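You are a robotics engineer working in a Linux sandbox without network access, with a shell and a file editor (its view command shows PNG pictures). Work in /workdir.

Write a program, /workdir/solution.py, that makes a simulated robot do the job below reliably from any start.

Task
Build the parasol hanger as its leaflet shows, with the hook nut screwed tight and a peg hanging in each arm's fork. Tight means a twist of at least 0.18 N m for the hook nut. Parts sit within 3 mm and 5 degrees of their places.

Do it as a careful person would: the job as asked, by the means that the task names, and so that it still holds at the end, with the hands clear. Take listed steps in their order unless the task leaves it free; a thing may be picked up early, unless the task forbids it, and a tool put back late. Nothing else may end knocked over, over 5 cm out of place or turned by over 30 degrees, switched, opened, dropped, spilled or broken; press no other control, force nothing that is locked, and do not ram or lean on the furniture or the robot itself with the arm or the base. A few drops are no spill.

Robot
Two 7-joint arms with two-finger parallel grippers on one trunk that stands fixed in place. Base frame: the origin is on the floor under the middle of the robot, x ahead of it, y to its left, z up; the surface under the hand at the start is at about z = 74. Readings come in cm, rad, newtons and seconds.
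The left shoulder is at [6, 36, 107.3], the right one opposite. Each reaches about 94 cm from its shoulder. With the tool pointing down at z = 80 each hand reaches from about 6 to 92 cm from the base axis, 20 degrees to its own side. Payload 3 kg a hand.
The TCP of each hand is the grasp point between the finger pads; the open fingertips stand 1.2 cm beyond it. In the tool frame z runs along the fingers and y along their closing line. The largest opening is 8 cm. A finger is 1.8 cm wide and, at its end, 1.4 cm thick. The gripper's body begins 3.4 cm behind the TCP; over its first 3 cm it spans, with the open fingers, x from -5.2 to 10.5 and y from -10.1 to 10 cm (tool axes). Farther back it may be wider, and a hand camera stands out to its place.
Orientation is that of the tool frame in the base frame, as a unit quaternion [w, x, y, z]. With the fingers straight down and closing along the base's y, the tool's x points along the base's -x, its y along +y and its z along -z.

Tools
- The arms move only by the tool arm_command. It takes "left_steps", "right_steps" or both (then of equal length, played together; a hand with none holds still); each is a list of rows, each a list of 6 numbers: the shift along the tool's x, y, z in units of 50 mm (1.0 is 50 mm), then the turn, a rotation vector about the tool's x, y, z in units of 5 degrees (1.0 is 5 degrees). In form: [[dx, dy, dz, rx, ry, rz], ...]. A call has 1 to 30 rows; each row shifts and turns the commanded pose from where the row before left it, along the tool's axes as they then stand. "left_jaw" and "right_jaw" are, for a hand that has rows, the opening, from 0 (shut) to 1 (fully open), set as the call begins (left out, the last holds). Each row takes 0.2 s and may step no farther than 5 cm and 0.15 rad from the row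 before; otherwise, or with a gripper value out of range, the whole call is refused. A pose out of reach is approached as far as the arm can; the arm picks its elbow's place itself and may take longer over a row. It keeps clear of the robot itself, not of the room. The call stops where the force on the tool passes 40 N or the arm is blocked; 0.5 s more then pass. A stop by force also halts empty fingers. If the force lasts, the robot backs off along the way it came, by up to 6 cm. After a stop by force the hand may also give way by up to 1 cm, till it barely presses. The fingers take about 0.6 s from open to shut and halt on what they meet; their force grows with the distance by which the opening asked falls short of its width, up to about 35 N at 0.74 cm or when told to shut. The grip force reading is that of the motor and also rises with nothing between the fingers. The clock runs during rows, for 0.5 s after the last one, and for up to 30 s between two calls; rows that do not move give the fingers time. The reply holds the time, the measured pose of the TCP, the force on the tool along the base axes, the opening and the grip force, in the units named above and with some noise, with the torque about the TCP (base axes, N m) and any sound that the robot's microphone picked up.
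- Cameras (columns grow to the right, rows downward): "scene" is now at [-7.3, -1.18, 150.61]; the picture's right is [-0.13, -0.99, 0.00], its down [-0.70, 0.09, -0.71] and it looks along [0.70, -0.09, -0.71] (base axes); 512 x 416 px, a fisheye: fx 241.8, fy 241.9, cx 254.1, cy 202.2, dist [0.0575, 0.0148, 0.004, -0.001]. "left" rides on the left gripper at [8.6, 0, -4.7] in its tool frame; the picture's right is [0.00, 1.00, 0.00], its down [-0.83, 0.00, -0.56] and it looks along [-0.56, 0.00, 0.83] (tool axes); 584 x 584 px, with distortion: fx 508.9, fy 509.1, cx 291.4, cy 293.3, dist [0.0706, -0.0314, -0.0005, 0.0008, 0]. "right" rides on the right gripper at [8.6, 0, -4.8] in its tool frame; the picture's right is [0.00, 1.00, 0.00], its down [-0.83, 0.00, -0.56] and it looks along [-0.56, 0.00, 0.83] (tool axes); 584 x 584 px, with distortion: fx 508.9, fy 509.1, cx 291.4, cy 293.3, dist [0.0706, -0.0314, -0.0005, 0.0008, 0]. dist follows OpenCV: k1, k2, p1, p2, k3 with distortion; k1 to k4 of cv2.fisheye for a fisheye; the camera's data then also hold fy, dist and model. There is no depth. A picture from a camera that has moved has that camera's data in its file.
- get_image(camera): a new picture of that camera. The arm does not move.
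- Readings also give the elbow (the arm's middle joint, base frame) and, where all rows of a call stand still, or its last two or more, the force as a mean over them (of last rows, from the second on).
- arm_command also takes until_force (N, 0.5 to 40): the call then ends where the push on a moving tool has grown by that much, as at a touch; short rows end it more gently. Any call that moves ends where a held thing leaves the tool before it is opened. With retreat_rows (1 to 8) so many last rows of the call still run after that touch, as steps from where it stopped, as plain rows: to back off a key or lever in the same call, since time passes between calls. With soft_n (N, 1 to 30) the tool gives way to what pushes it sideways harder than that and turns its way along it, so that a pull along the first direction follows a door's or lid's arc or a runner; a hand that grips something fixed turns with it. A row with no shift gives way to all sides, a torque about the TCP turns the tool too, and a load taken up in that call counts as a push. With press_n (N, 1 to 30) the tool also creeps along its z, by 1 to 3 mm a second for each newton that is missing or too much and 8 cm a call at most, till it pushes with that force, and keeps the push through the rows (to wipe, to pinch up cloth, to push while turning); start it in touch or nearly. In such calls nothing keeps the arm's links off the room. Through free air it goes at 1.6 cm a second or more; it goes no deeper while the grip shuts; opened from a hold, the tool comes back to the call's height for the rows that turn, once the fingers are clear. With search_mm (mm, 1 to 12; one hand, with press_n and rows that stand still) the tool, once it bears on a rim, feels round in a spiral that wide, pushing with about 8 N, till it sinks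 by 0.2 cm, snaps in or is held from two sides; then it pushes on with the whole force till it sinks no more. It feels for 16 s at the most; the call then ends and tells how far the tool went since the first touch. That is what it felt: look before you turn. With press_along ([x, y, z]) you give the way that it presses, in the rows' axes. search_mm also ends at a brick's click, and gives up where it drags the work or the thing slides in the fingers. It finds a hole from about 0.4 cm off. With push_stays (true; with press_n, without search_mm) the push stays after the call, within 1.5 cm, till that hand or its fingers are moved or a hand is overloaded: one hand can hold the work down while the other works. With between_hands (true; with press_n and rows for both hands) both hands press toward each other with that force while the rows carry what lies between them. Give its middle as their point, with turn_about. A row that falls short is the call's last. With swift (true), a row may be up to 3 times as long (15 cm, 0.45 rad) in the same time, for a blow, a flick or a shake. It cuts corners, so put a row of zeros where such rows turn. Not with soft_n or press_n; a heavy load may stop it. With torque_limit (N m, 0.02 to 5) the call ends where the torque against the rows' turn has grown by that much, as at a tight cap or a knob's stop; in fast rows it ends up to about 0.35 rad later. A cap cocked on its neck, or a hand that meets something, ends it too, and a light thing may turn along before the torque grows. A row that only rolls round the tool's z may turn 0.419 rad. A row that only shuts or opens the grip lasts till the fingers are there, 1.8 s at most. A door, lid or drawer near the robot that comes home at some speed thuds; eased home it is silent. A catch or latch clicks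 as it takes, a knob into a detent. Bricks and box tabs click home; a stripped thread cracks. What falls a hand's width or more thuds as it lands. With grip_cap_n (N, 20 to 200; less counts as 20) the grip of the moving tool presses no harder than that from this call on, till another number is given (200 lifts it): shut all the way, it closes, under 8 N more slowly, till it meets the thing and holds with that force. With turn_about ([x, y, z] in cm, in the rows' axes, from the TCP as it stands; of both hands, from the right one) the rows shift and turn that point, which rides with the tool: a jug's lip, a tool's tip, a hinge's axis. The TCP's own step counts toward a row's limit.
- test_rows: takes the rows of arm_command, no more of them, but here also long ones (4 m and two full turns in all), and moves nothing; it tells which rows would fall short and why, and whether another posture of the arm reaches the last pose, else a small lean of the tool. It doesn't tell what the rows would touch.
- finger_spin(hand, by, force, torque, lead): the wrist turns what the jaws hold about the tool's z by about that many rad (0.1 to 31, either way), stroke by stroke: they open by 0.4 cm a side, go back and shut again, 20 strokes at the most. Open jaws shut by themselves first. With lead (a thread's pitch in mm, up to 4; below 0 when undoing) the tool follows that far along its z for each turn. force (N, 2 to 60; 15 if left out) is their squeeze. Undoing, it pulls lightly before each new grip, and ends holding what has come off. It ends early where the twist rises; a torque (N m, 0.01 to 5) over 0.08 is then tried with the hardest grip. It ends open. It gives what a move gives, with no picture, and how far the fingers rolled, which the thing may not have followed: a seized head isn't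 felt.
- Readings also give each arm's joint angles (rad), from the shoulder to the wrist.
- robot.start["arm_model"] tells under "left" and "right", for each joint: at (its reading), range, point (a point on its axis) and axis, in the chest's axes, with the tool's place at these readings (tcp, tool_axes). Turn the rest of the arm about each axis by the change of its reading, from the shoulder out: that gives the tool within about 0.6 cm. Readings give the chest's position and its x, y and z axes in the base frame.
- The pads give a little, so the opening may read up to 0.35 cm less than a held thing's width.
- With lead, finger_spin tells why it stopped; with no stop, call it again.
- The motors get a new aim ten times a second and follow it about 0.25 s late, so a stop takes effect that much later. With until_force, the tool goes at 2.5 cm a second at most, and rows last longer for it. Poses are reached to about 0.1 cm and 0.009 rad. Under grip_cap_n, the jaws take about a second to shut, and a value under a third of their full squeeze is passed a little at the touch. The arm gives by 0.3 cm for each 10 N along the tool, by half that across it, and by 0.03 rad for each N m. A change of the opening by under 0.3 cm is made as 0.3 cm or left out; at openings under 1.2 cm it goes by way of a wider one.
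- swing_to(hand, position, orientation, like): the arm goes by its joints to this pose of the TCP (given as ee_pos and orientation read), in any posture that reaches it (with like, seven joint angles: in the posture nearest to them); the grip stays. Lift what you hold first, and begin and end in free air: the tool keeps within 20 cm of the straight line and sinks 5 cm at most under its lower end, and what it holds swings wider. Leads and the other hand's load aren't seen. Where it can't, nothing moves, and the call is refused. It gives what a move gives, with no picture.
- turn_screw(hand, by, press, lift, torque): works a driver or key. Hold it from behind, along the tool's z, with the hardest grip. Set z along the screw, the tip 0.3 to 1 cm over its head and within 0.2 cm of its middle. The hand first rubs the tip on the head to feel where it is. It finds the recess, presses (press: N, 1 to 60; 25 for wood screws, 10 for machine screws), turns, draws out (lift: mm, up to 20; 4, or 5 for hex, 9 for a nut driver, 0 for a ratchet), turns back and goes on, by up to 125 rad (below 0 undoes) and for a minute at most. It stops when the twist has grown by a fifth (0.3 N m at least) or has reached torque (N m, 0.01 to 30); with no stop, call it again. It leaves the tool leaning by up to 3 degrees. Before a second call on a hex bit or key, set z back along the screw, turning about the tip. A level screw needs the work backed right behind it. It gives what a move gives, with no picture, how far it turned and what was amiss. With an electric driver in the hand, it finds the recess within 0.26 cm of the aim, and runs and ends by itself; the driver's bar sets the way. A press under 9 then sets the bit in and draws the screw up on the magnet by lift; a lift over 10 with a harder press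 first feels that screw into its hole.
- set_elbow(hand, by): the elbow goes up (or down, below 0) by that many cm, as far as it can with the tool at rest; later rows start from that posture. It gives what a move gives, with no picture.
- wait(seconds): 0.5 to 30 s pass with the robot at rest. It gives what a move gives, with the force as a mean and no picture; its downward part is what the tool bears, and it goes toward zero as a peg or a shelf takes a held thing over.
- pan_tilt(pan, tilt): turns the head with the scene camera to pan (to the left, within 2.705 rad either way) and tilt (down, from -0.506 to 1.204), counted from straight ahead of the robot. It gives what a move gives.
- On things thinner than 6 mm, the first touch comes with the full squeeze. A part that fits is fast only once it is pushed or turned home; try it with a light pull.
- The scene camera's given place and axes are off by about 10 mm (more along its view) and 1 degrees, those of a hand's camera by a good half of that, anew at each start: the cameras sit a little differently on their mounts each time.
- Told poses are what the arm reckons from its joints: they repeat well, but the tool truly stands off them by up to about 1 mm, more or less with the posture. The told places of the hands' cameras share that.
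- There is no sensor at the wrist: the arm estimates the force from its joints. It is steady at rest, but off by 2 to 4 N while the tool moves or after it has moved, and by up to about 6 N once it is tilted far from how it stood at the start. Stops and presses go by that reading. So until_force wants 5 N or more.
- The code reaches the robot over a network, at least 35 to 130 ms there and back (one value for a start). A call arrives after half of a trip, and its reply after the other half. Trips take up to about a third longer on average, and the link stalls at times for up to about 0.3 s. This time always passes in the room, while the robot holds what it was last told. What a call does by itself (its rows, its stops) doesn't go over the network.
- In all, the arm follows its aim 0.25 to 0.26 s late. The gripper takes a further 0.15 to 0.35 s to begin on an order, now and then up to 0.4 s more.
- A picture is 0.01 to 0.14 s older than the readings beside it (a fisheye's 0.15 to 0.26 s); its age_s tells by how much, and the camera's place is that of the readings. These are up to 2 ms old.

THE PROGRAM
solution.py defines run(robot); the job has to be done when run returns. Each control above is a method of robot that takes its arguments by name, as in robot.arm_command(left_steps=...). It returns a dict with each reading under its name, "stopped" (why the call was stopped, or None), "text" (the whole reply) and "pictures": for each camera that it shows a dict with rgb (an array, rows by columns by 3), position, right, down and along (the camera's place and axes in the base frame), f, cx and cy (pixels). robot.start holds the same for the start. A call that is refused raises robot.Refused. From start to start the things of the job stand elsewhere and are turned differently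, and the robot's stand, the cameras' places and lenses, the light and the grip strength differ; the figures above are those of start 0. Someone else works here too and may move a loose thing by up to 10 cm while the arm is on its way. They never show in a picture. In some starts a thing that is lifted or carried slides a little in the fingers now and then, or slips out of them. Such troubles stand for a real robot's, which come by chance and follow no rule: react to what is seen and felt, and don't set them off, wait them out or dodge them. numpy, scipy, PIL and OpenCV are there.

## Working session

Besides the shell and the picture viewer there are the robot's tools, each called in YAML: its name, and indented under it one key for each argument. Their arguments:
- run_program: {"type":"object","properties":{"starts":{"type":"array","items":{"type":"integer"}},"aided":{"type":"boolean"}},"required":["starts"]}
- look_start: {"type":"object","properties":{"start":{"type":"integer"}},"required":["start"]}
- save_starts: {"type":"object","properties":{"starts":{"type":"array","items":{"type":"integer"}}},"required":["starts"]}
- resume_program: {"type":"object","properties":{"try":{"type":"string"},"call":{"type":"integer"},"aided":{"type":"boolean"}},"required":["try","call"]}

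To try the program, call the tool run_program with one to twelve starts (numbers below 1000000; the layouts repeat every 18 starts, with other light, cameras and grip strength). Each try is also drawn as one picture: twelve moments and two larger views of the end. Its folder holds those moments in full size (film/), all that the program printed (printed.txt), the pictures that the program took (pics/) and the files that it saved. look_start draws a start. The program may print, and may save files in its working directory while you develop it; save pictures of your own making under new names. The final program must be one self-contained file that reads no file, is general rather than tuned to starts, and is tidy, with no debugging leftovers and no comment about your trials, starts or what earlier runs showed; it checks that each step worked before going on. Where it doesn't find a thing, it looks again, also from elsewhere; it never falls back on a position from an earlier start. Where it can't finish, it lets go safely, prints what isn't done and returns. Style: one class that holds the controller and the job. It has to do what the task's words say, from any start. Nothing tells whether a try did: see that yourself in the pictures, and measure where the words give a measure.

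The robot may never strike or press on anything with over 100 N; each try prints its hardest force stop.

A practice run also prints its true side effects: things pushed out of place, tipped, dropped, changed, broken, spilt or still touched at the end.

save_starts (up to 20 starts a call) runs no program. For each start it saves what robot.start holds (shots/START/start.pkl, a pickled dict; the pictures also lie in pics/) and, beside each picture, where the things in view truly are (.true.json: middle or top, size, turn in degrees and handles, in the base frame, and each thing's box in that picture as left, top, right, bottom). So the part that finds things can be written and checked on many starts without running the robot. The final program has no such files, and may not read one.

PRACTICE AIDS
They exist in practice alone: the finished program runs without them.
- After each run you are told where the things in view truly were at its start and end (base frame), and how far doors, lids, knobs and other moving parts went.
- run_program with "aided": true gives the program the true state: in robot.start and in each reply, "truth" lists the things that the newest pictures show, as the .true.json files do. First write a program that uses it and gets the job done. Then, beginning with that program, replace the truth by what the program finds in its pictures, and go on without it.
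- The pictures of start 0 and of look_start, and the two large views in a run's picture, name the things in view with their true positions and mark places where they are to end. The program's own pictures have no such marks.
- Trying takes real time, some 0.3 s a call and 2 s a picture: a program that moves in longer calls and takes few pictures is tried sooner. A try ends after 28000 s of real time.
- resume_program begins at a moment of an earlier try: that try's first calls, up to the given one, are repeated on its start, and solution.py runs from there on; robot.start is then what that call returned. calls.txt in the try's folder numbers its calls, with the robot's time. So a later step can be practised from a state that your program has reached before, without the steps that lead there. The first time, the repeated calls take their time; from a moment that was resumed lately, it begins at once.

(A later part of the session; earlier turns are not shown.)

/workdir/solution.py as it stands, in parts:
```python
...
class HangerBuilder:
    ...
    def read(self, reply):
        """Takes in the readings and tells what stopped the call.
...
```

```bash
cd /workdir; sed -n 330,760p src/60_builder.py
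```

```text
        for part in self.things:
            if part.seat and part.seat.parent is thing:
                self.put(part, pose @ part.seat.offset)

    def measure(self, thing, view, spread, twins=()):
        """Fits a thing in a view, from where it is thought to be and from look-alike poses."""
        model, others = thing.kind.model, self.models(thing)
        expected = fit([view], model, thing.pose, spread, others, reach=14)
        expected.merit += 0.6
        best = best_of([expected] + [fit([view], model, guess, spread, others) for twin in [np.eye(4), *twins]
                                     for guess in alignments(view, model, thing.pose @ twin, others, 1.5)])
        if best.support > 1.3 * thing.kind.proof:
            return best
        guesses = [best.pose] + [thing.pose @ turn(Z, angle) for angle in thing.kind.spins]
        return best_of([best] + [fit([view], model, guess, spread, others, reach=14) for guess in guesses])

    def track(self, parent, view):
        """Follows a part of the hanger as it gives a little, in a view that may hide much of it."""
        result = self.measure(parent, view, (0.3, 0.3, 0.1, 1, 1, 2))
        if refutes(result, parent):
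            self.lose(parent, "is not where it was")
        if result.count > 60 and result.support > parent.kind.proof and close(result.pose, parent.pose, 0.6, 5):
            self.put(parent, result.pose)

    def measure_load(self, hand, view):
        """Finds how the held thing lies between the fingers, where it may have slid, swung or rolled.

        Returns the fit that it goes by, which is that of the expected pose where no other one convinces.
        """
        thing, grip, others = hand.held, hand.grip, self.models(hand.held)

        def fits(guesses):
            return [fit([view], thing.kind.model, guess, (0.3, 0.07, 0.3, 1, 6, 2), others, 18, hand.pose, grip.pose[:3, 3])
                    for guess in guesses]

        def swung(angles):
            return [hand.pose @ shift(dx, 0, dz) @ turn(Y, sign * angle) @ inv(grip.pose)
                    for (dx, dz), angle, sign in product(((0, 0), (-0.5, 0.3), (0.5, 0.3)), angles, (1, -1)) if angle or sign > 0]

        expected, *results = fits(swung((0, 6, 14, 24, 36)) + [hand.pose @ inv(grip.entry)])
        least = thing.kind.proof if expected.count >= 100 else 0.7
        if expected.count >= 100 and all(result.support < 1.3 * least or result.count < 100 for result in [expected, *results]):
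            far = fits(swung((48, 60, 72, 84)) + [thing.pose @ turn(Z, angle) for angle in (-40, -25, -12, 12, 25, 40)])
            results += [result for result in far if result.support > expected.support + 0.15]
        results = [result for result in [expected, *results] if result.count >= 100 and result.support > least]
        if not results:
            return expected
        best = best_of(results)
        thing.pose, grip.pose = best.pose, inv(best.pose) @ hand.pose
        return best

    # ------------------------------------------------------------ planning

    def loose(self):
        return [thing for thing in self.things if thing.kind.name in STEPS and thing.seat is None]

    def seats(self, kind):
        """The free seats of a kind, each once for every pose in which the part may sit there."""
        taken = [thing.seat.key for thing in self.of_kind(kind.name, True)]
        return [Record(parent=parent, key=(parent.number, index), offset=offset, aside=kind.aside, cost=0.0, home=False, tries=0,
                       way=[offsets[0] @ step @ inv(offsets[0]) for step in kind.way])
                for parent in self.of_kind(kind.parent) for index, offsets in enumerate(kind.seats)
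                if (parent.number, index) not in taken for offset in offsets]

    def spots(self, thing, attitude, height=0.0):
        """Seats on the bare table for a thing in that attitude: near the hanger, but out of everything's way."""
        axis = self.of_kind("foot")[0].pose[:2, 3]
        model, points = thing.kind.model, self.scene([thing]).tree.data
        corners = apply(attitude, model.corners)
        centred = shift(*-apply(attitude, model.middle)[:2], height - corners[:, 2].min()) @ attitude
        regions = cv2.connectedComponents(np.uint8(self.bare > 1.5))[1]
        clear = np.minimum(self.bare * (regions == regions[cells_under(axis[None])]), distance_map(points))
        clear *= np.all([GROUND[..., 0] > 23] + [norm(GROUND - hand.rest[:2, 3], axis=2) > 24 for hand in self.hands], axis=0)
        elbow_room = distance_map(points[(points[:, 2] > self.table + 4) | (np.ptp(corners[:, 2]) > 4)])
        options = []
        for cell, angle in product(GROUND[::9, ::9][clear[::9, ::9] > 3], range(0, 360, 45)):
            skin = apply(shift(*cell) @ turn(Z, angle) @ centred, model.skin[::5])
            if clear[cells_under(skin)].min() > 3 and norm(skin[:, :2] - axis, axis=1).min() > 23:
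                cost = norm(cell - (axis[0] - 18, axis[1])) / 10 + max(12 - elbow_room[cells_under(skin)].min(), 0) / 2
                cost += sum(norm(cell - spot) < 8 for number, spot in self.used_spots if number == thing.number)
                options.append(Record(parent=Record(kind=None, pose=shift(*cell, self.table)), key=None,
                                      offset=turn(Z, angle) @ centred, way=LIFT, aside=0, cost=cost))
        return sorted(options, key=lambda option: option.cost)[:160:3]

    def stations(self, seat, grip):
        """The tool's poses at a seat and along its way."""
        poses = [seat.parent.pose @ offset @ seat.offset @ grip.pose for offset in [np.eye(4), *seat.way]]
        return poses + [shift(*(-seat.aside * unit(poses[-1][:2, 0]))) @ poses[-1]] if seat.aside else poses

    def setbacks(self, tool):
        """What it costs to try again from a tool pose with the fingers as they stood when something went wrong."""
        return SETBACK * sum(apart(tool, other)[0] < 1.5 and abs(tool[:3, 1] @ other[:3, 1]) > 0.94 for other in self.failed)

    def picks(self, thing, grips, extra=(), without=(), holder=HOLDER_HEIGHT):
        """The hands and grips that can lift a thing past everything and the extra points, cheapest first."""
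        if covered(thing, [other for other in self.loose() if other is not thing]):
            return []
        scene, skin = self.scene([thing, *without], extra, holder), thing.kind.model.skin[::3]
        least = min(scene.tree.query(apply(thing.pose, skin))[0].min() - 0.15, 0.3)
        grips = [grip for grip in grips if tool_room(scene, thing.pose @ grip.entry, grip.opening) > 0 and least < scene.tree.query(
            apply(thing.pose @ grip.entry @ inv(grip.pose), skin), distance_upper_bound=1)[0].min()]
        ways = [backed_off([offset @ thing.pose @ grip.entry for offset in [np.eye(4), *LIFT]]) for grip in grips]
        costs = [grip.cost + self.setbacks(way[-3]) + 3 * meets_holder(scene, way[0], grip.opening) for grip, way in zip(grips, ways)]
        picks = [Record(thing=thing, hand=hand, grip=grip, cost=cost, passing=None) for hand in self.hands if grips
                 for grip, cost in zip(grips, costs + way_costs(scene, hand.limb, ways, [grip.opening for grip in grips]))]
        return sorted((pick for pick in picks if np.isfinite(pick.cost)), key=lambda pick: pick.cost)

    def carrying_picks(self, thing):
        """Any ways to lift a thing: with skewed grips if there is no good one, and with bolder ones if there is none.

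        Grips that have failed again and again are left out while there are others.
        """
        grips = thing.kind.grips + carrying_grips(thing, self.table)
        picks = self.picks(thing, grips)
        if not picks or picks[0].cost > 6:
            picks += self.picks(thing, carrying_grips(thing, self.table, SKEWS[1:]))
        if not picks:
            grips += carrying_grips(thing, self.table, ASIDES)
            picks = self.picks(thing, [Record(**{**vars(grip), "cost": grip.cost + 10}) for grip in grips], holder=HOLDER_BASE)
        counts = [self.setbacks(LIFT[-1] @ thing.pose @ pick.grip.entry) for pick in picks]
        return sorted(compress(picks, np.less_equal(counts, min(counts, default=0) + SETBACK)), key=lambda pick: pick.cost)

    def trapped(self, thing):
        """Whether the parts that go in before a loose thing will make it hard to lift."""
        pose, ghosts = self.of_kind("foot")[0].pose, []
        for name in STEPS[:min(STEPS.index(thing.kind.name) + (thing.kind.name == "arm"), 3)]:
            kind = self.kinds[name]
            ghosts += [apply(pose @ offsets[0], kind.model.skin) for offsets in kind.seats]
            pose = pose @ kind.seats[0][0]
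        distance = norm(thing.pose[:2, 3] - pose[:2, 3])
        if not ghosts or distance > 45:
            return False
        gone = [other for other in self.of_kind("peg") if other.kind is thing.kind and norm(other.pose[:2, 3] - pose[:2, 3]) > distance]
        picks = self.picks(thing, thing.kind.grips if thing.pose[2, 2] > 0.8 else carrying_grips(thing, self.table), ghosts, gone)
        return not picks or picks[0].cost > (8 if thing.kind.name == "peg" else 5)

    def placing(self, thing, hand, grip, seats):
        """The costs of the seats for a thing that is held in this way."""
        ways = [backed_off(self.stations(seat, grip)) for seat in seats]
        if thing.kind.name == "nut" and seats[0].key:
            ways = [[turn(Z, -angle, seat.parent.pose[:3, 3]) @ way[0] for angle in (90, 140, 190, 140, 90, 45, 0, -10)] + way
                    for seat, way in zip(seats, ways)]
        costs = [seat.cost + self.setbacks(way[-3]) for seat, way in zip(seats, ways)]
        return costs + way_costs(self.scene([thing]), hand.limb, ways, [grip.opening] * len(ways))

    def direct_plan(self, picks, seats):
        """The cheapest of the picks that leads to one of the seats with the same hand, with that seat."""
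        best, known = Record(cost=np.inf), {}
        for pick in sorted(picks, key=lambda pick: pick.cost):
            if pick.cost > best.cost - 0.2 or not seats or len(known) * len(seats) > 3000:
                break
            key = (pick.hand.name, id(pick.grip))
            if key not in known:
                known[key] = self.placing(pick.thing, pick.hand, pick.grip, seats)
            costs = pick.cost + known[key]
            if costs.min() < best.cost:
                best = Record(**{**vars(pick), "cost": costs.min()}, seat=seats[costs.argmin()])
        return best if np.isfinite(best.cost) else None

    def passing_plan(self, picks, seats):
        """A way to bring a thing to one of the seats by passing it from hand to hand."""
        if not picks or not seats:
            return None
        thing, places = picks[0].thing, []
        for hand, grip in product(self.hands, thing.kind.grips):
            if any(pick.hand is not hand for pick in picks):
                costs = self.placing(thing, hand, grip, seats)
                places.append(Record(hand=hand, grip=grip, cost=grip.cost + costs.min(), seat=seats[costs.argmin()]))
        for pick, place in sorted(product(picks[:40], places), key=lambda pair: pair[0].cost + pair[1].cost):
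            if pick.hand is not place.hand and np.isfinite(place.cost):
                place.meeting = self.meeting(pick, place, self.scene([thing]))
                if place.meeting is not None:
                    return Record(**{**vars(pick), "passing": place}, seat=place.seat)
        return None

    def meeting(self, giver, taker, scene):
        """The pose in the air at which one hand can take a part from the other, or None."""
        skin = apply(giver.grip.pose, hand_points(giver.grip.opening))
        if min(hand_room(apply(inv(taker.grip.pose @ shift(z=-back)), skin), taker.grip.opening) for back in (0, 3, 6)) < 0.7:
            return None
        first, second = giver.grip.pose[:3, 2], taker.grip.pose[:3, 2]
        across = unit(second - first) * giver.hand.side
        ahead = unit(first + second + 0.01 * giver.grip.pose[:3, 0])
        level_frame = inv(frame(giver.grip.pose[:3, 3], np.column_stack([np.cross(ahead, across), across, -ahead])))
        poses = [shift(x, y, self.table + z) @ turn(Y, -roll) @ level_frame
                 for x, y, z, roll in product((36, 44, 52), (-10, 0, 10), (14, 22, 30, 38), (0, 30, 60))]
        costs = np.array([0.1 * pose[2, 3] + self.setbacks(pose @ giver.grip.pose) + self.setbacks(pose @ taker.grip.pose @ shift(z=-7))
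                          for pose in poses])
        for side in (giver, taker):
            ways = [[pose @ side.grip.pose @ shift(z=-back) for back in (0, 7, 14)] for pose in poses]
            costs += way_costs(scene, side.hand.limb, ways, [side.grip.opening] * len(ways))
        return poses[costs.argmin()] if np.isfinite(costs.min()) else None

    # ------------------------------------------------------------ handling

    def grasp(self, hand, thing, grip, offset):
        """Measures a thing, which may be in the other hand, from an offset before it, goes in and shuts the fingers on it."""
        kind, giver = thing.kind, self.other(hand)
        twins = kind.twins
        if giver.held:
            twins = [giver.grip.pose @ turn(Y, angle) @ inv(giver.grip.pose) for angle in (-45, -30, -15, 15, 30, 45)]
        self.set_jaws(hand, grip.opening)
        self.travel(hand, offset @ thing.pose @ grip.entry)
        view = self.look(hand)
        result = self.measure(thing, view, kind.spread, twins)
        if result.support < kind.proof * (0.7 if giver.held and close(result.pose, thing.pose, 1, 10) else 1):
            self.lose(thing, "is not where it was")
        planned = thing.pose @ grip.entry
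        thing.pose = self.grounded(kind, result.pose, unit(apply(result.pose, kind.model.middle) - view.camera[:3, 3]))
        if giver.held:
            giver.grip.pose = inv(thing.pose) @ giver.pose
        goal = thing.pose @ grip.entry
        if not close(planned, goal, 1.5, 10) or tool_room(self.surroundings(hand, thing, HOLDER_BASE), goal, grip.opening) < -0.3:
            raise RuntimeError(f"the {kind.name} needs another grip than was planned")
        self.move(hand, blend(goal, offset @ goal, 0.6))
        self.move(hand, goal, 0.5, until_force=8)
        if close(hand.pose, goal, 0.4, 3):
            self.set_jaws(hand, 0)
            if -0.42 < hand.width - grip.width < 0.32:
                hand.held, hand.grip, thing.lost = thing, Record(**vars(grip)), False
                return
            self.set_jaws(hand, grip.opening)
        self.move(hand, offset @ goal, 2.5)
        self.lose(thing, "was missed by the fingers")

    def release(self, hand, offset):
        hand.held = None
        self.set_jaws(hand, hand.grip.opening)
        self.move(hand, offset @ hand.aim, 2.5)

    def fetch(self, plan, seats):
        """Lifts a thing as planned and returns the hand that is to take it to one of the seats."""
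        self.park(self.other(plan.hand))
        self.grasp(plan.hand, plan.thing, plan.grip, LIFT[-1])
        self.move(plan.hand, LIFT[-1] @ plan.hand.aim, 1.5)
        return self.hand_over(plan.hand, seats) if plan.passing else plan.hand

    def hand_over(self, hand, seats):
        """Passes the held thing to the other hand, in a grip that suits one of the seats."""
        thing, other = hand.held, self.other(hand)
        for _ in range(4):
            plan = hand.held and self.passing_plan([Record(thing=thing, hand=hand, grip=hand.grip, cost=0)], seats)
            if not plan:
                break
            taker = plan.passing
            self.park(other)
            self.travel(hand, taker.meeting @ hand.grip.pose)
            self.measure_load(hand, self.look(hand))
            if close(thing.pose, taker.meeting, 1, 6):
                self.attempt(self.grasp, other, thing, taker.grip, shift(*(-7 * (thing.pose @ taker.grip.pose)[:3, 2])))
            if other.held:
                self.release(hand, shift(*(-7 * hand.pose[:3, 2])))
                self.park(hand)
                return other
        raise RuntimeError(f"the {thing.kind.name} cannot be passed to the other hand")

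    def line_up(self, hand, seats):
        """Brings the held part before one of the seats, measures the two there and returns that seat."""
        thing = hand.held
        for _ in range(3):
            costs = self.placing(thing, hand, hand.grip, seats)
            if not np.isfinite(costs.min()):
                break
            seat = seats[costs.argmin()]
            self.travel(hand, self.stations(seat, hand.grip)[-1])
            view = self.look(hand)
            load = self.measure_load(hand, view)
            if seat.parent.kind:
                if refutes(load, thing):
                    break
                result = self.measure(seat.parent, view, (0.5, 0.5, 0.2, 1.5, 1.5, 3))
                if result.support < seat.parent.kind.proof:
                    self.lose(seat.parent, "is not where it was")
                self.put(seat.parent, result.pose)
                seat.axis = result.pose[:3, 3]
            if close(hand.pose, self.stations(seat, hand.grip)[-1], *((0.8, 5) if seat.key else (1.5, 10))):
                return seat
        raise RuntimeError(f"the {thing.kind.name} is held so that it cannot be put in")

    def misplacement(self, thing, seat):
        """How far a part's nose lies off a seat, sideways and upward, and by how many degrees the part is turned."""
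        home = seat.parent.pose @ seat.offset
        offset = apply(thing.pose, thing.kind.nose) - apply(home, thing.kind.nose)
        return norm(offset[:2]), offset[2], apart(thing.pose, home)[1]

    def caught(self, hand, seat):
        """Whether a new picture shows the held part's nose inside a seat."""
        view = self.look(hand)
        load = self.measure_load(hand, view)
        self.track(seat.parent, view)
        limits = (0.5, seat.way[0][2, 3] + 0.35, 9)
        return not refutes(load, hand.held) and np.all(np.less(self.misplacement(hand.held, seat), limits))

    def feel(self, hand):
        """Feels for the opening under the held part, and pushes the part into it."""
        self.follow(hand, [hand.aim] * 3, press_n=12, search_mm=4, press_along=(-hand.aim[2, :3]).tolist())
        hand.aim = hand.pose

    def insert(self, hand, seats):
        """Puts the held part into one of the seats; where it snags, draws it back and aims a little to the other side."""
        thing = hand.held
        for _ in range(4):
            seat = self.line_up(hand, seats)
            _, *way = self.stations(seat, hand.grip)
            for station in way[-2::-1]:
                if not self.move(hand, station, 0.4, until_force=8):
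                    break
            caught = self.caught(hand, seat)
            if not caught and thing.kind.name not in ("arm", "peg"):    # these would swing round in the fingers
                self.feel(hand)
                caught = self.caught(hand, seat)
            if caught:
                thing.seat = seat
                return self.finish(hand)
            miss = apply(inv(seat.parent.pose) @ thing.pose, thing.kind.nose) - apply(seat.offset, thing.kind.nose)
            seat.way = seat.way[:1] + [shift(*np.clip(-0.3 * miss[:2], -0.1, 0.1)) @ offset for offset in seat.way[1:]]
            for station in way[1:]:
                self.move(hand, station, 0.5)
        raise RuntimeError(f"the {thing.kind.name} does not go in")

    def push_home(self, hand):
        """Takes the held part the rest of the way into its seat."""
        thing, seat = hand.held, hand.held.seat
        if thing.kind.name == "peg":
            self.move(hand, self.stations(seat, hand.grip)[1], 0.2, until_force=8)
        self.move(hand, shift(z=-self.misplacement(thing, seat)[1] - thing.kind.push) @ hand.pose, 0.25, until_force=8)
        if thing.kind.name != "peg" and self.misplacement(thing, seat)[1] > 0.3:
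            self.feel(hand)

    def tighten(self, hand):
        """Screws the held nut down, half a turn at a stroke, until its twist stops the hand twice running."""
        nut, seat = hand.held, hand.held.seat
        self.move(hand, shift(z=-0.2) @ hand.aim, 0.1, until_force=7)
        hand.held, hand.grip.opening = None, 5.2
        start, axis, stops = hand.aim, nut.pose[:3, 3], 0

        def turned():
            return (heading(start[:3, 1]) - heading(hand.pose[:3, 1]) + 90) % 360 - 90

        def arc(last):
            angles = np.linspace(turned(), last, int(abs(last - turned()) / (2 if stops else 6.1)) + 2)[1:31]
            return [shift(z=-NUT_LEAD * angle / 180) @ turn(Z, -angle, axis) @ start for angle in angles]

        for _ in range(20):
            begun = turned()
            stops = 0 if self.follow(hand, arc(180), torque_limit=NUT_TWIST) else stops + 1
            reached = turned() - NUT_LAG * (stops > 0)
            seat.offset = seat.offset @ turn(Z, begun - reached)
            nut.pose = seat.parent.pose @ seat.offset
            self.set_jaws(hand, hand.grip.opening)
            if stops == 2:
                return
            if turned() > 170 and not stops:
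                reached, axis, hand.aim = 0, seat.axis, hand.pose
                start = shift(*(axis - start[:3, 3])[:2], -NUT_LEAD) @ start
            self.follow(hand, arc(reached))
            self.set_jaws(hand, 0)
            if abs(hand.width - hand.grip.width) > 0.4:
                break
        self.release(hand, LIFT[-1])
        raise RuntimeError("the nut does not come tight")

    def finish(self, hand):
        """Drives the held part, which has entered its seat, home, lets go of it and checks how it sits."""
        thing, seat = hand.held, hand.held.seat
        if thing.kind.name == "nut":
            self.tighten(hand)
        else:
            self.push_home(hand)
        self.release(hand, shift(z=5))
        view = self.look(hand)
        self.track(seat.parent, view)
        self.confirm(thing, view)
        sideways, upward, angle = self.misplacement(thing, seat)
        seat.home = max(sideways, upward) < (0.3 if thing.kind.name == "peg" else 0.45) and (angle < 5 or thing.kind.name == "nut")
        if thing.kind.name == "nut":
            seat.offset = shift(*seat.offset[:3, 3]) @ turn(Z, heading((inv(seat.parent.pose) @ thing.pose)[:3, 0]))

    def confirm(self, thing, view):
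        """Checks that a part which the hand has just left has stayed."""
        result = self.measure(thing, view, (0.3, 0.3, 0.3, 3, 3, 8))
        if not agrees(result, thing):
            self.lose(thing, "did not stay where it was put")
        self.put(thing, self.grounded(thing.kind, result.pose))

    def set_down(self, hand, spots):
        thing, seat = hand.held, self.line_up(hand, spots)
        home = self.stations(seat, hand.grip)[0]
        self.move(hand, shift(z=1.5) @ home, 0.5, until_force=8)
        self.move(hand, shift(z=-0.1) @ home, 0.15, until_force=6)
        self.release(hand, LIFT[-1])
        self.used_spots.append((thing.number, seat.parent.pose[:2, 3]))
        self.confirm(thing, self.look(hand))

    def put_aside(self, hand):
        """Sets the held thing down on a bare spot: upright if it can, else lying, else just as it is held."""
        thing, grip = hand.held, hand.grip
        if thing.seat:
            return self.release(hand, shift(z=5))
        self.park(self.other(hand))
        hanging = turn(Y, 180) @ inv(grip.pose)
        choices = [(np.eye(4), 0)] + [(way.pose, 0) for way in thing.kind.rests + thing.kind.fallen]
        for pose, height in choices + [(hanging, max(apply(hanging, thing.kind.model.corners)[:, 2].min() + 1.4, 0))]:
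            spots = self.spots(thing, pose, height)
            if spots and np.isfinite(self.placing(thing, hand, grip, spots).min()):
                return self.set_down(hand, spots)
        raise RuntimeError(f"there is no place to put the {thing.kind.name} down")

    # ------------------------------------------------------------ the job

    def restage(self, picks):
        """Moves a thing by one of the picks to a bare spot, upright if it can, and tells whether it did."""
        if not picks:
            return False
        thing, grip = picks[0].thing, picks[0].grip
        for attitude in (np.eye(4), thing.pose, thing.pose @ grip.entry @ inv(grip.pose)):
            spots = self.spots(thing, attitude)
            plan = self.direct_plan(picks, spots) or self.passing_plan(picks, spots)
            if plan:
                self.set_down(self.fetch(plan, spots), spots)
                return True
        return False

    def make_room(self, things):
        """Moves one of some things to a bare spot, or else a loose neighbour, and tells whether it did."""
        wanted = cKDTree(np.vstack([apply(thing.pose, thing.kind.model.skin) for thing in things]))
        gaps = [(wanted.query(apply(thing.pose, thing.kind.model.skin))[0].min(), thing) for thing in self.loose()
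                if thing.kind.name != "post" or things[0] is thing]
        return any(self.restage(self.carrying_picks(thing)) for gap, thing in sorted(gaps, key=lambda pair: pair[0]) if gap < 10)

    def clear_way(self):
```

```bash
cd /workdir; sed -n 760,860p src/60_builder.py; cat dev/wrap.py; cat dev/build.sh
```

```text
    def clear_way(self):
        """Moves aside the parts that the growing hanger would trap."""
        waiting = [thing for thing in self.loose() if self.trapped(thing)]
        for _ in range(len(waiting) + 3):
            options = [picks for picks in map(self.carrying_picks, waiting) if picks]
            if options:
                picks = min(options, key=lambda picks: picks[0].cost)
                waiting = [thing for thing in waiting if thing is not picks[0].thing]
                self.restage(picks)
            elif not waiting or not self.make_room(waiting):
                return

    def add(self, name):
        """Puts in one more part of a kind, or moves it or a neighbour so that this can be done."""
        kind, things = self.kinds[name], self.of_kind(name, False)
        seats = self.seats(kind)
        for seat in seats:
            seat.cost = sum(max(25 - apart(seat.parent.pose @ seat.offset, thing.pose)[0], 0) for thing in things) / 10
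        plan = self.direct_plan([pick for thing in things for pick in self.picks(thing, kind.grips)], seats)
        for thing in things:
            if not plan and (thing.pose[2, 2] < 0.8 or name == "post"):
                plan = self.passing_plan(self.carrying_picks(thing), seats)
        if plan:
            self.insert(self.fetch(plan, seats), seats)
        elif not self.make_room(things):
            self.lose(things[0], "cannot be taken where it seems to lie")

    def settle(self, thing):
        """Takes hold again of a part that is in its seat but not home."""
        thing.seat.tries += 1
        plan = self.direct_plan(self.picks(thing, thing.kind.grips), [thing.seat])
        if not plan:
            raise RuntimeError(f"the {thing.kind.name} cannot be taken hold of again")
        self.park(self.other(plan.hand))
        self.grasp(plan.hand, thing, plan.grip, LIFT[-1])
        self.finish(plan.hand)

    def wanting(self):
        """The kinds of parts that are not all in yet, in the leaflet's order."""
        return [name for name in STEPS if len(self.of_kind(name, True)) < self.kinds[name].count]

    def inspect(self):
        """Looks the finished hanger over and tells whether every part is still in its seat."""
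        x, y, _ = self.of_kind("foot")[0].pose[:3, 3]
        self.check_hanger([view for hand in self.hands for dx in (-9, 9)
                           for view in self.look_down(hand, x + dx, y + 9 * hand.side, [0, 90 * hand.side, 180])])
        return not any(thing.lost for thing in self.things)

    def work(self):
        """Does what is most urgent and tells whether the job is done."""
        self.read(self.robot.wait(seconds=0.5))
        wanting, laden = self.wanting(), [hand for hand in self.hands if hand.held]
        proud = [thing for thing in self.things if thing.seat and not thing.seat.home and thing.seat.tries < 2]
        if laden:
            self.put_aside(laden[0])
        elif not self.of_kind("foot"):
            self.take_stock(self.calibrate())
        elif any(thing.lost for thing in self.things):
            self.take_stock(self.survey())
        elif proud:
            self.settle(proud[0])
        elif not wanting:
            return self.inspect()
        elif not self.of_kind(wanting[0], False):
            self.take_stock(self.survey())
        else:
            if wanting[0] in ("post", "hub") or wanting[0] == "arm" and self.cleared < self.surveys:
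                self.clear_way()
                self.cleared = self.surveys
            self.add(wanting[0])
        return False

    def attempt(self, action, *arguments):
        try:
            return action(*arguments)
        except (RuntimeError, self.robot.Refused) as mishap:
            print(f"Mishap: {mishap}")
            self.failed.append(self.goal)

    def build(self):
        """Works until the hanger is built or no headway is made, and leaves the hands empty and clear."""
        most, idle = 0, 0
        while idle < PATIENCE and not self.attempt(self.work):
            seated = sum(thing.seat is not None for thing in self.things)
            most, idle = max(most, seated), 0 if seated > most else idle + 1
        for hand in self.hands:
            if hand.held:
                self.attempt(self.put_aside, hand)
            self.attempt(self.park, hand)
        for name in STEPS:
            home = sum(thing.seat.home and not thing.lost for thing in self.of_kind(name, True))
            if home < self.kinds[name].count:
                print(f"Not done: {home} of {self.kinds[name].count} of the part '{name}' known to be home")


def run(robot):
    HangerBuilder(robot).build()


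# ================= development wrapper (not part of the final program)
import pickle, time, base64, zlib, traceback, warnings
warnings.simplefilter('ignore')
LOG = None
def log(*a):
    print(*a, file=LOG, flush=True)
def P(T):
    return '[%.2f %.2f %.2f|%.1f %.1f %.1f]' % (*T[:3, 3], *Rotation.from_matrix(T[:3, :3]).as_euler('xyz', True))
class Proxy:
    def __init__(s, r): s.r = r; s.start = r.start; s.Refused = r.Refused; s.n = CALL0; s.pic = 0; s.truth = {}; s.t = 0
    def __getattr__(s, name):
        def f(**k):
            try: r = getattr(s.r, name)(**k)
            except s.r.Refused as e: log('   REFUSED', name, e); raise
            s.n += 1
            for t in r.get('truth') or []: s.truth[t['name'], tuple(t['centre'])] = t
            if name == 'get_image': s.pic += 1; s.last = r; log('   #%d pic' % s.n, k['camera']); return r
            s.t = r['t']
            h = k.get('hand') or ('left' if 'left_steps' in k else 'right' if 'right_steps' in k else s.h); s.h = h
            o = {a: b for a, b in k.items() if a not in ('hand', 'position', 'orientation', 'like', 'seconds') and 'steps' not in a}
            n = len(k.get(h + '_steps', []))
            extra = [l for l in r['text'].split('\n') if not l.startswith(('t:', 'left_', 'right_', 'chest', 'head', 'truth', 'left joints', 'right joints'))]
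            log('   #%d %.1f' % (s.n, r['t']), name[:5], h[0], n or '', o or '', r[h + '_ee_pos'], 'F', r[h + '_force'], 'Tz', r[h + '_ft_torque'][2], 'w', r[h + '_gripper_width'], r['stopped'] or '', __import__('re').sub(r'stops so far: \d+, the hardest at \d+ N', '', ' '.join(extra))[:260],
                'dq %.2f' % np.abs(np.array(k['like']) - r[h + '_joint angles']).max() if 'like' in k else '')
            return r
        return f
def describe(x):
    if isinstance(x, np.ndarray) and x.shape == (4, 4): return P(x)
    if isinstance(x, Record):
        if hasattr(x, 'limb'): return x.name
        if hasattr(x, 'support'): return 'fit%s sup %.2f n%d sd %s' % (P(x.pose), x.support, x.count, np.round(np.sqrt(x.covariance.diagonal()) * [1, 1, 1, 57, 57, 57], 2))
        if hasattr(x, 'passing'): return 'plan(%s %s %s cost %.1f %s)' % (describe(x.thing), x.hand.name, P(x.grip.pose), x.cost, x.passing and (P(x.passing.grip.pose), P(x.passing.meeting)))
        if hasattr(x, 'lost'): return x.kind.name + P(x.pose)
        if hasattr(x, 'opening'): return 'grip' + P(x.pose)
        if hasattr(x, 'offset'): return 'seat' + P(x.parent.pose @ x.offset)
    if isinstance(x, tuple) and len(x) == 3 and np.isscalar(x[0]): return '%.2f %.2f %.1f' % x
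    if isinstance(x, (list, tuple)): return '(%d)' % len(x)
    if isinstance(x, Record): return ''
    return str(x)[:50]
def traced(name):
    f = getattr(HangerBuilder, name)
    def g(self, *a, **k):
        t = time.process_time()
        if name not in QUIET: log('>', name, *map(describe, a))
        th = a[0].held if name == 'measure_load' else a[0] if a else ''
        before, pose0 = describe(th), getattr(th, 'pose', None)
        r = f(self, *a, **k)
        if name in QUIET and name != 'look': log(' =', name, before, '->', describe(r), '%.1fs' % (time.process_time() - t))
        if name in ('measure', 'measure_load') and DUMP:
            FITS.append(dict(call=self.robot.n, kind=th.kind.name, before=pose0, pose=r.pose, support=r.support, spread=a[2] if name == 'measure' else None,
                             others=[(o.kind.name, o.pose) for o in self.things if o is not th and not o.lost], views=[a[1].serial], held=name != 'measure'))
        if name == 'take_stock': log('   STOCK table %.2f' % self.table, *[describe(t) + ('*' if t.seat else '') for t in self.things])
        if name == 'look' and DUMP:
            r.serial = len(VIEWS); p = self.robot.last['pictures'][a[0].name]
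            VIEWS.append(dict(call=self.robot.n, hand=a[0].name, tool=r.tool, mount=a[0].mount, width=a[0].width, truth=self.robot.last.get('truth'), pic={**p, 'rgb': cv2.imencode('.png', p['rgb'])[1]}))
        return r
    setattr(HangerBuilder, name, g)
FITS, VIEWS, DUMP, MISHAPS = [], [], True, []
QUIET = ('measure', 'measure_load', 'direct_plan', 'passing_plan', 'look', 'line_up', 'misplacement')
for _n in QUIET + ('calibrate', 'take_stock', 'put_aside', 'survey', 'grasp', 'release', 'insert', 'set_down', 'add', 'restage', 'tighten', 'settle', 'feel', 'hand_over', 'push_home', 'confirm', 'clear_way', 'inspect'):
    if hasattr(HangerBuilder, _n): traced(_n)
def save_state(b):
    class Pk(pickle.Pickler):
        def persistent_id(s, o):
            return o.name if isinstance(o, Record) and hasattr(o, 'rests') else None
    with open('state_%d.pkl' % b.robot.n, 'wb') as f: Pk(f).dump({k: v for k, v in vars(b).items() if k not in ('robot', 'kinds')})
    log('CHECKPOINT', b.robot.n)
def load_state(b, data):
    import io
    class Up(pickle.Unpickler):
        def persistent_load(s, n): return b.kinds[n]
    vars(b).update(Up(io.BytesIO(data)).load())
def checkpointed(name):
    f = getattr(HangerBuilder, name)
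    def g(self, *a, **k):
        save_state(self)
        if STOP and self.robot.t > STOP: raise KeyboardInterrupt
        return f(self, *a, **k)
    setattr(HangerBuilder, name, g)
checkpointed('work')
_print = print
def print(*a, **k):
    if not k: log('!!!', *a); MISHAPS.append(a[0])
    else: _print(*a, **k)
    if not k and len(MISHAPS) > 5 and len(set(MISHAPS[-6:])) <= 2 and STOP: raise KeyboardInterrupt
def run(robot):
    global LOG
    LOG = open('log.txt', 'w'); t0 = time.time()
    try:
        if STATE:
            b = HangerBuilder.__new__(HangerBuilder); b.robot = Proxy(robot); b.kinds = make_kinds()
            load_state(b, zlib.decompress(base64.b64decode(STATE)))
            b.robot.h = 'left'
            b.used_spots = getattr(b, 'used_spots', []); b.cleared = getattr(b, 'cleared', 0)
            b.read(b.robot.wait(seconds=0.5))
            RESUME(b)
        else:
            b = HangerBuilder(Proxy(robot)); b.robot.h = 'left'; MAIN(b)
    except BaseException:
        log(traceback.format_exc()); _print(traceback.format_exc().strip().split('\n')[-1][:150])
    log('END real %.0f cpu %.0f' % (time.time() - t0, time.process_time()))
    for t in b.things: log('  ', describe(t), t.seat is not None, t.lost, t.seat and t.seat.home)
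    pickle.dump(dict(fits=FITS, views=VIEWS), open('dump.pkl', 'wb'))
def MAIN(b): b.build()
def RESUME(b): b.build()
#!/bin/bash
# usage: build.sh final | build.sh [STOP_T] [RUN_DIR CALL] ; dev/extra.py is appended when present
cd /workdir
cat src/*.py > solution.py
[ "$1" = final ] && exit
python - "$@" <<'PY'
import sys,base64,zlib,os
a=sys.argv[1:]; stop=float(a[0]) if a else 0
st=base64.b64encode(zlib.compress(open(f'runs/{a[1]}/state_{a[2]}.pkl','rb').read())).decode() if len(a)>2 else ''
open('solution.py','a').write(f'\nSTOP={stop}\nCALL0={a[2] if st else 0}\nSTATE={st!r}\n'+open('dev/wrap.py').read()+(open('dev/extra.py').read() if os.path.exists('dev/extra.py') else ''))
PY
```

```bash
cd /workdir; for i in $(seq 1 55); do [ -f /tmp/bash_jobs.1000/29629b002068/rc ] && break; sleep 10; done; cat /tmp/o1 /tmp/o2 | cut -c1-200 | grep -E '^(5|6|7|8|16|17) |FAIL'; ps aux | grep plan.py | head -3
```

```text
5  arR1* nuL4* diL4* arR5* arL7* arR8* arL8* poL0 arR4* huL3 arL0 arR0 arR0 arL0 arR3 arL3 arR>5 arL5* arR0 diR3 nuL0 peR1 peR0 peR1 peR0 peR2 peR1 peR2 peR1 117s short 0
6  peR3* peL2* peR4* arR5* arR6* nuR>4* poL2 huL3 arR0 arR0 arR0 arL0 arL1 arR3 arL3 arR4 diL3 nuL0 peR0 peL0 peR0 peR1 peR1 peR2 peR2 peR7 76s short 0
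7  nuL>5* arL5* arL~7* arR~8* arL~15* poL0 arL4* huL3 arR0 arR0 arL0 arR0 arL0 arL1 arL2 arR4 diL5 nuL0 peR1 peR1 peR1 peR2 peR3 peR3 peR7 peR7 132s short 0
8  arR4* arR4* poL0 huL3 arR0 arL0 arR0 arL0 arR3 arL3 arR3 arR4 diR7 nuL>4 peR1 peR0 peR1 peR1 peR3 peR3 peR3 peR6 73s short 0
16  arR2* peR4* arR4* arL7* diL6* arL10* poL0 huL3 arL0 arL0 arR0 arR0 arL0 arL0 arL2 arL3 diR3 nuL~23* nuR>1 peL0 peR1 peR0 peR5 peR6 peR6 peR6 peR6* peL1 180s short 0
17  arR2* nuR4* diL4* arR8* arR9* poL0 huL3 arR0 arR0 arR0 arR0 arL3 arL3 arR4 arL5 diR3 nuL>1 peR1 peR0 peR1 peR1 peR2 peR1 peR1 peR2 87s short 0
agent     7580  0.0  0.0   4320  2692 ?        S    22:57   0:00 grep plan.py
```

```bash
cd /workdir; cp -r src dev/src_026; dev/build.sh 5000; python -c "import ast;ast.parse(open('solution.py').read())"; ls dev/extra.py
```

```text
ls: cannot access 'dev/extra.py': No such file or directory
```

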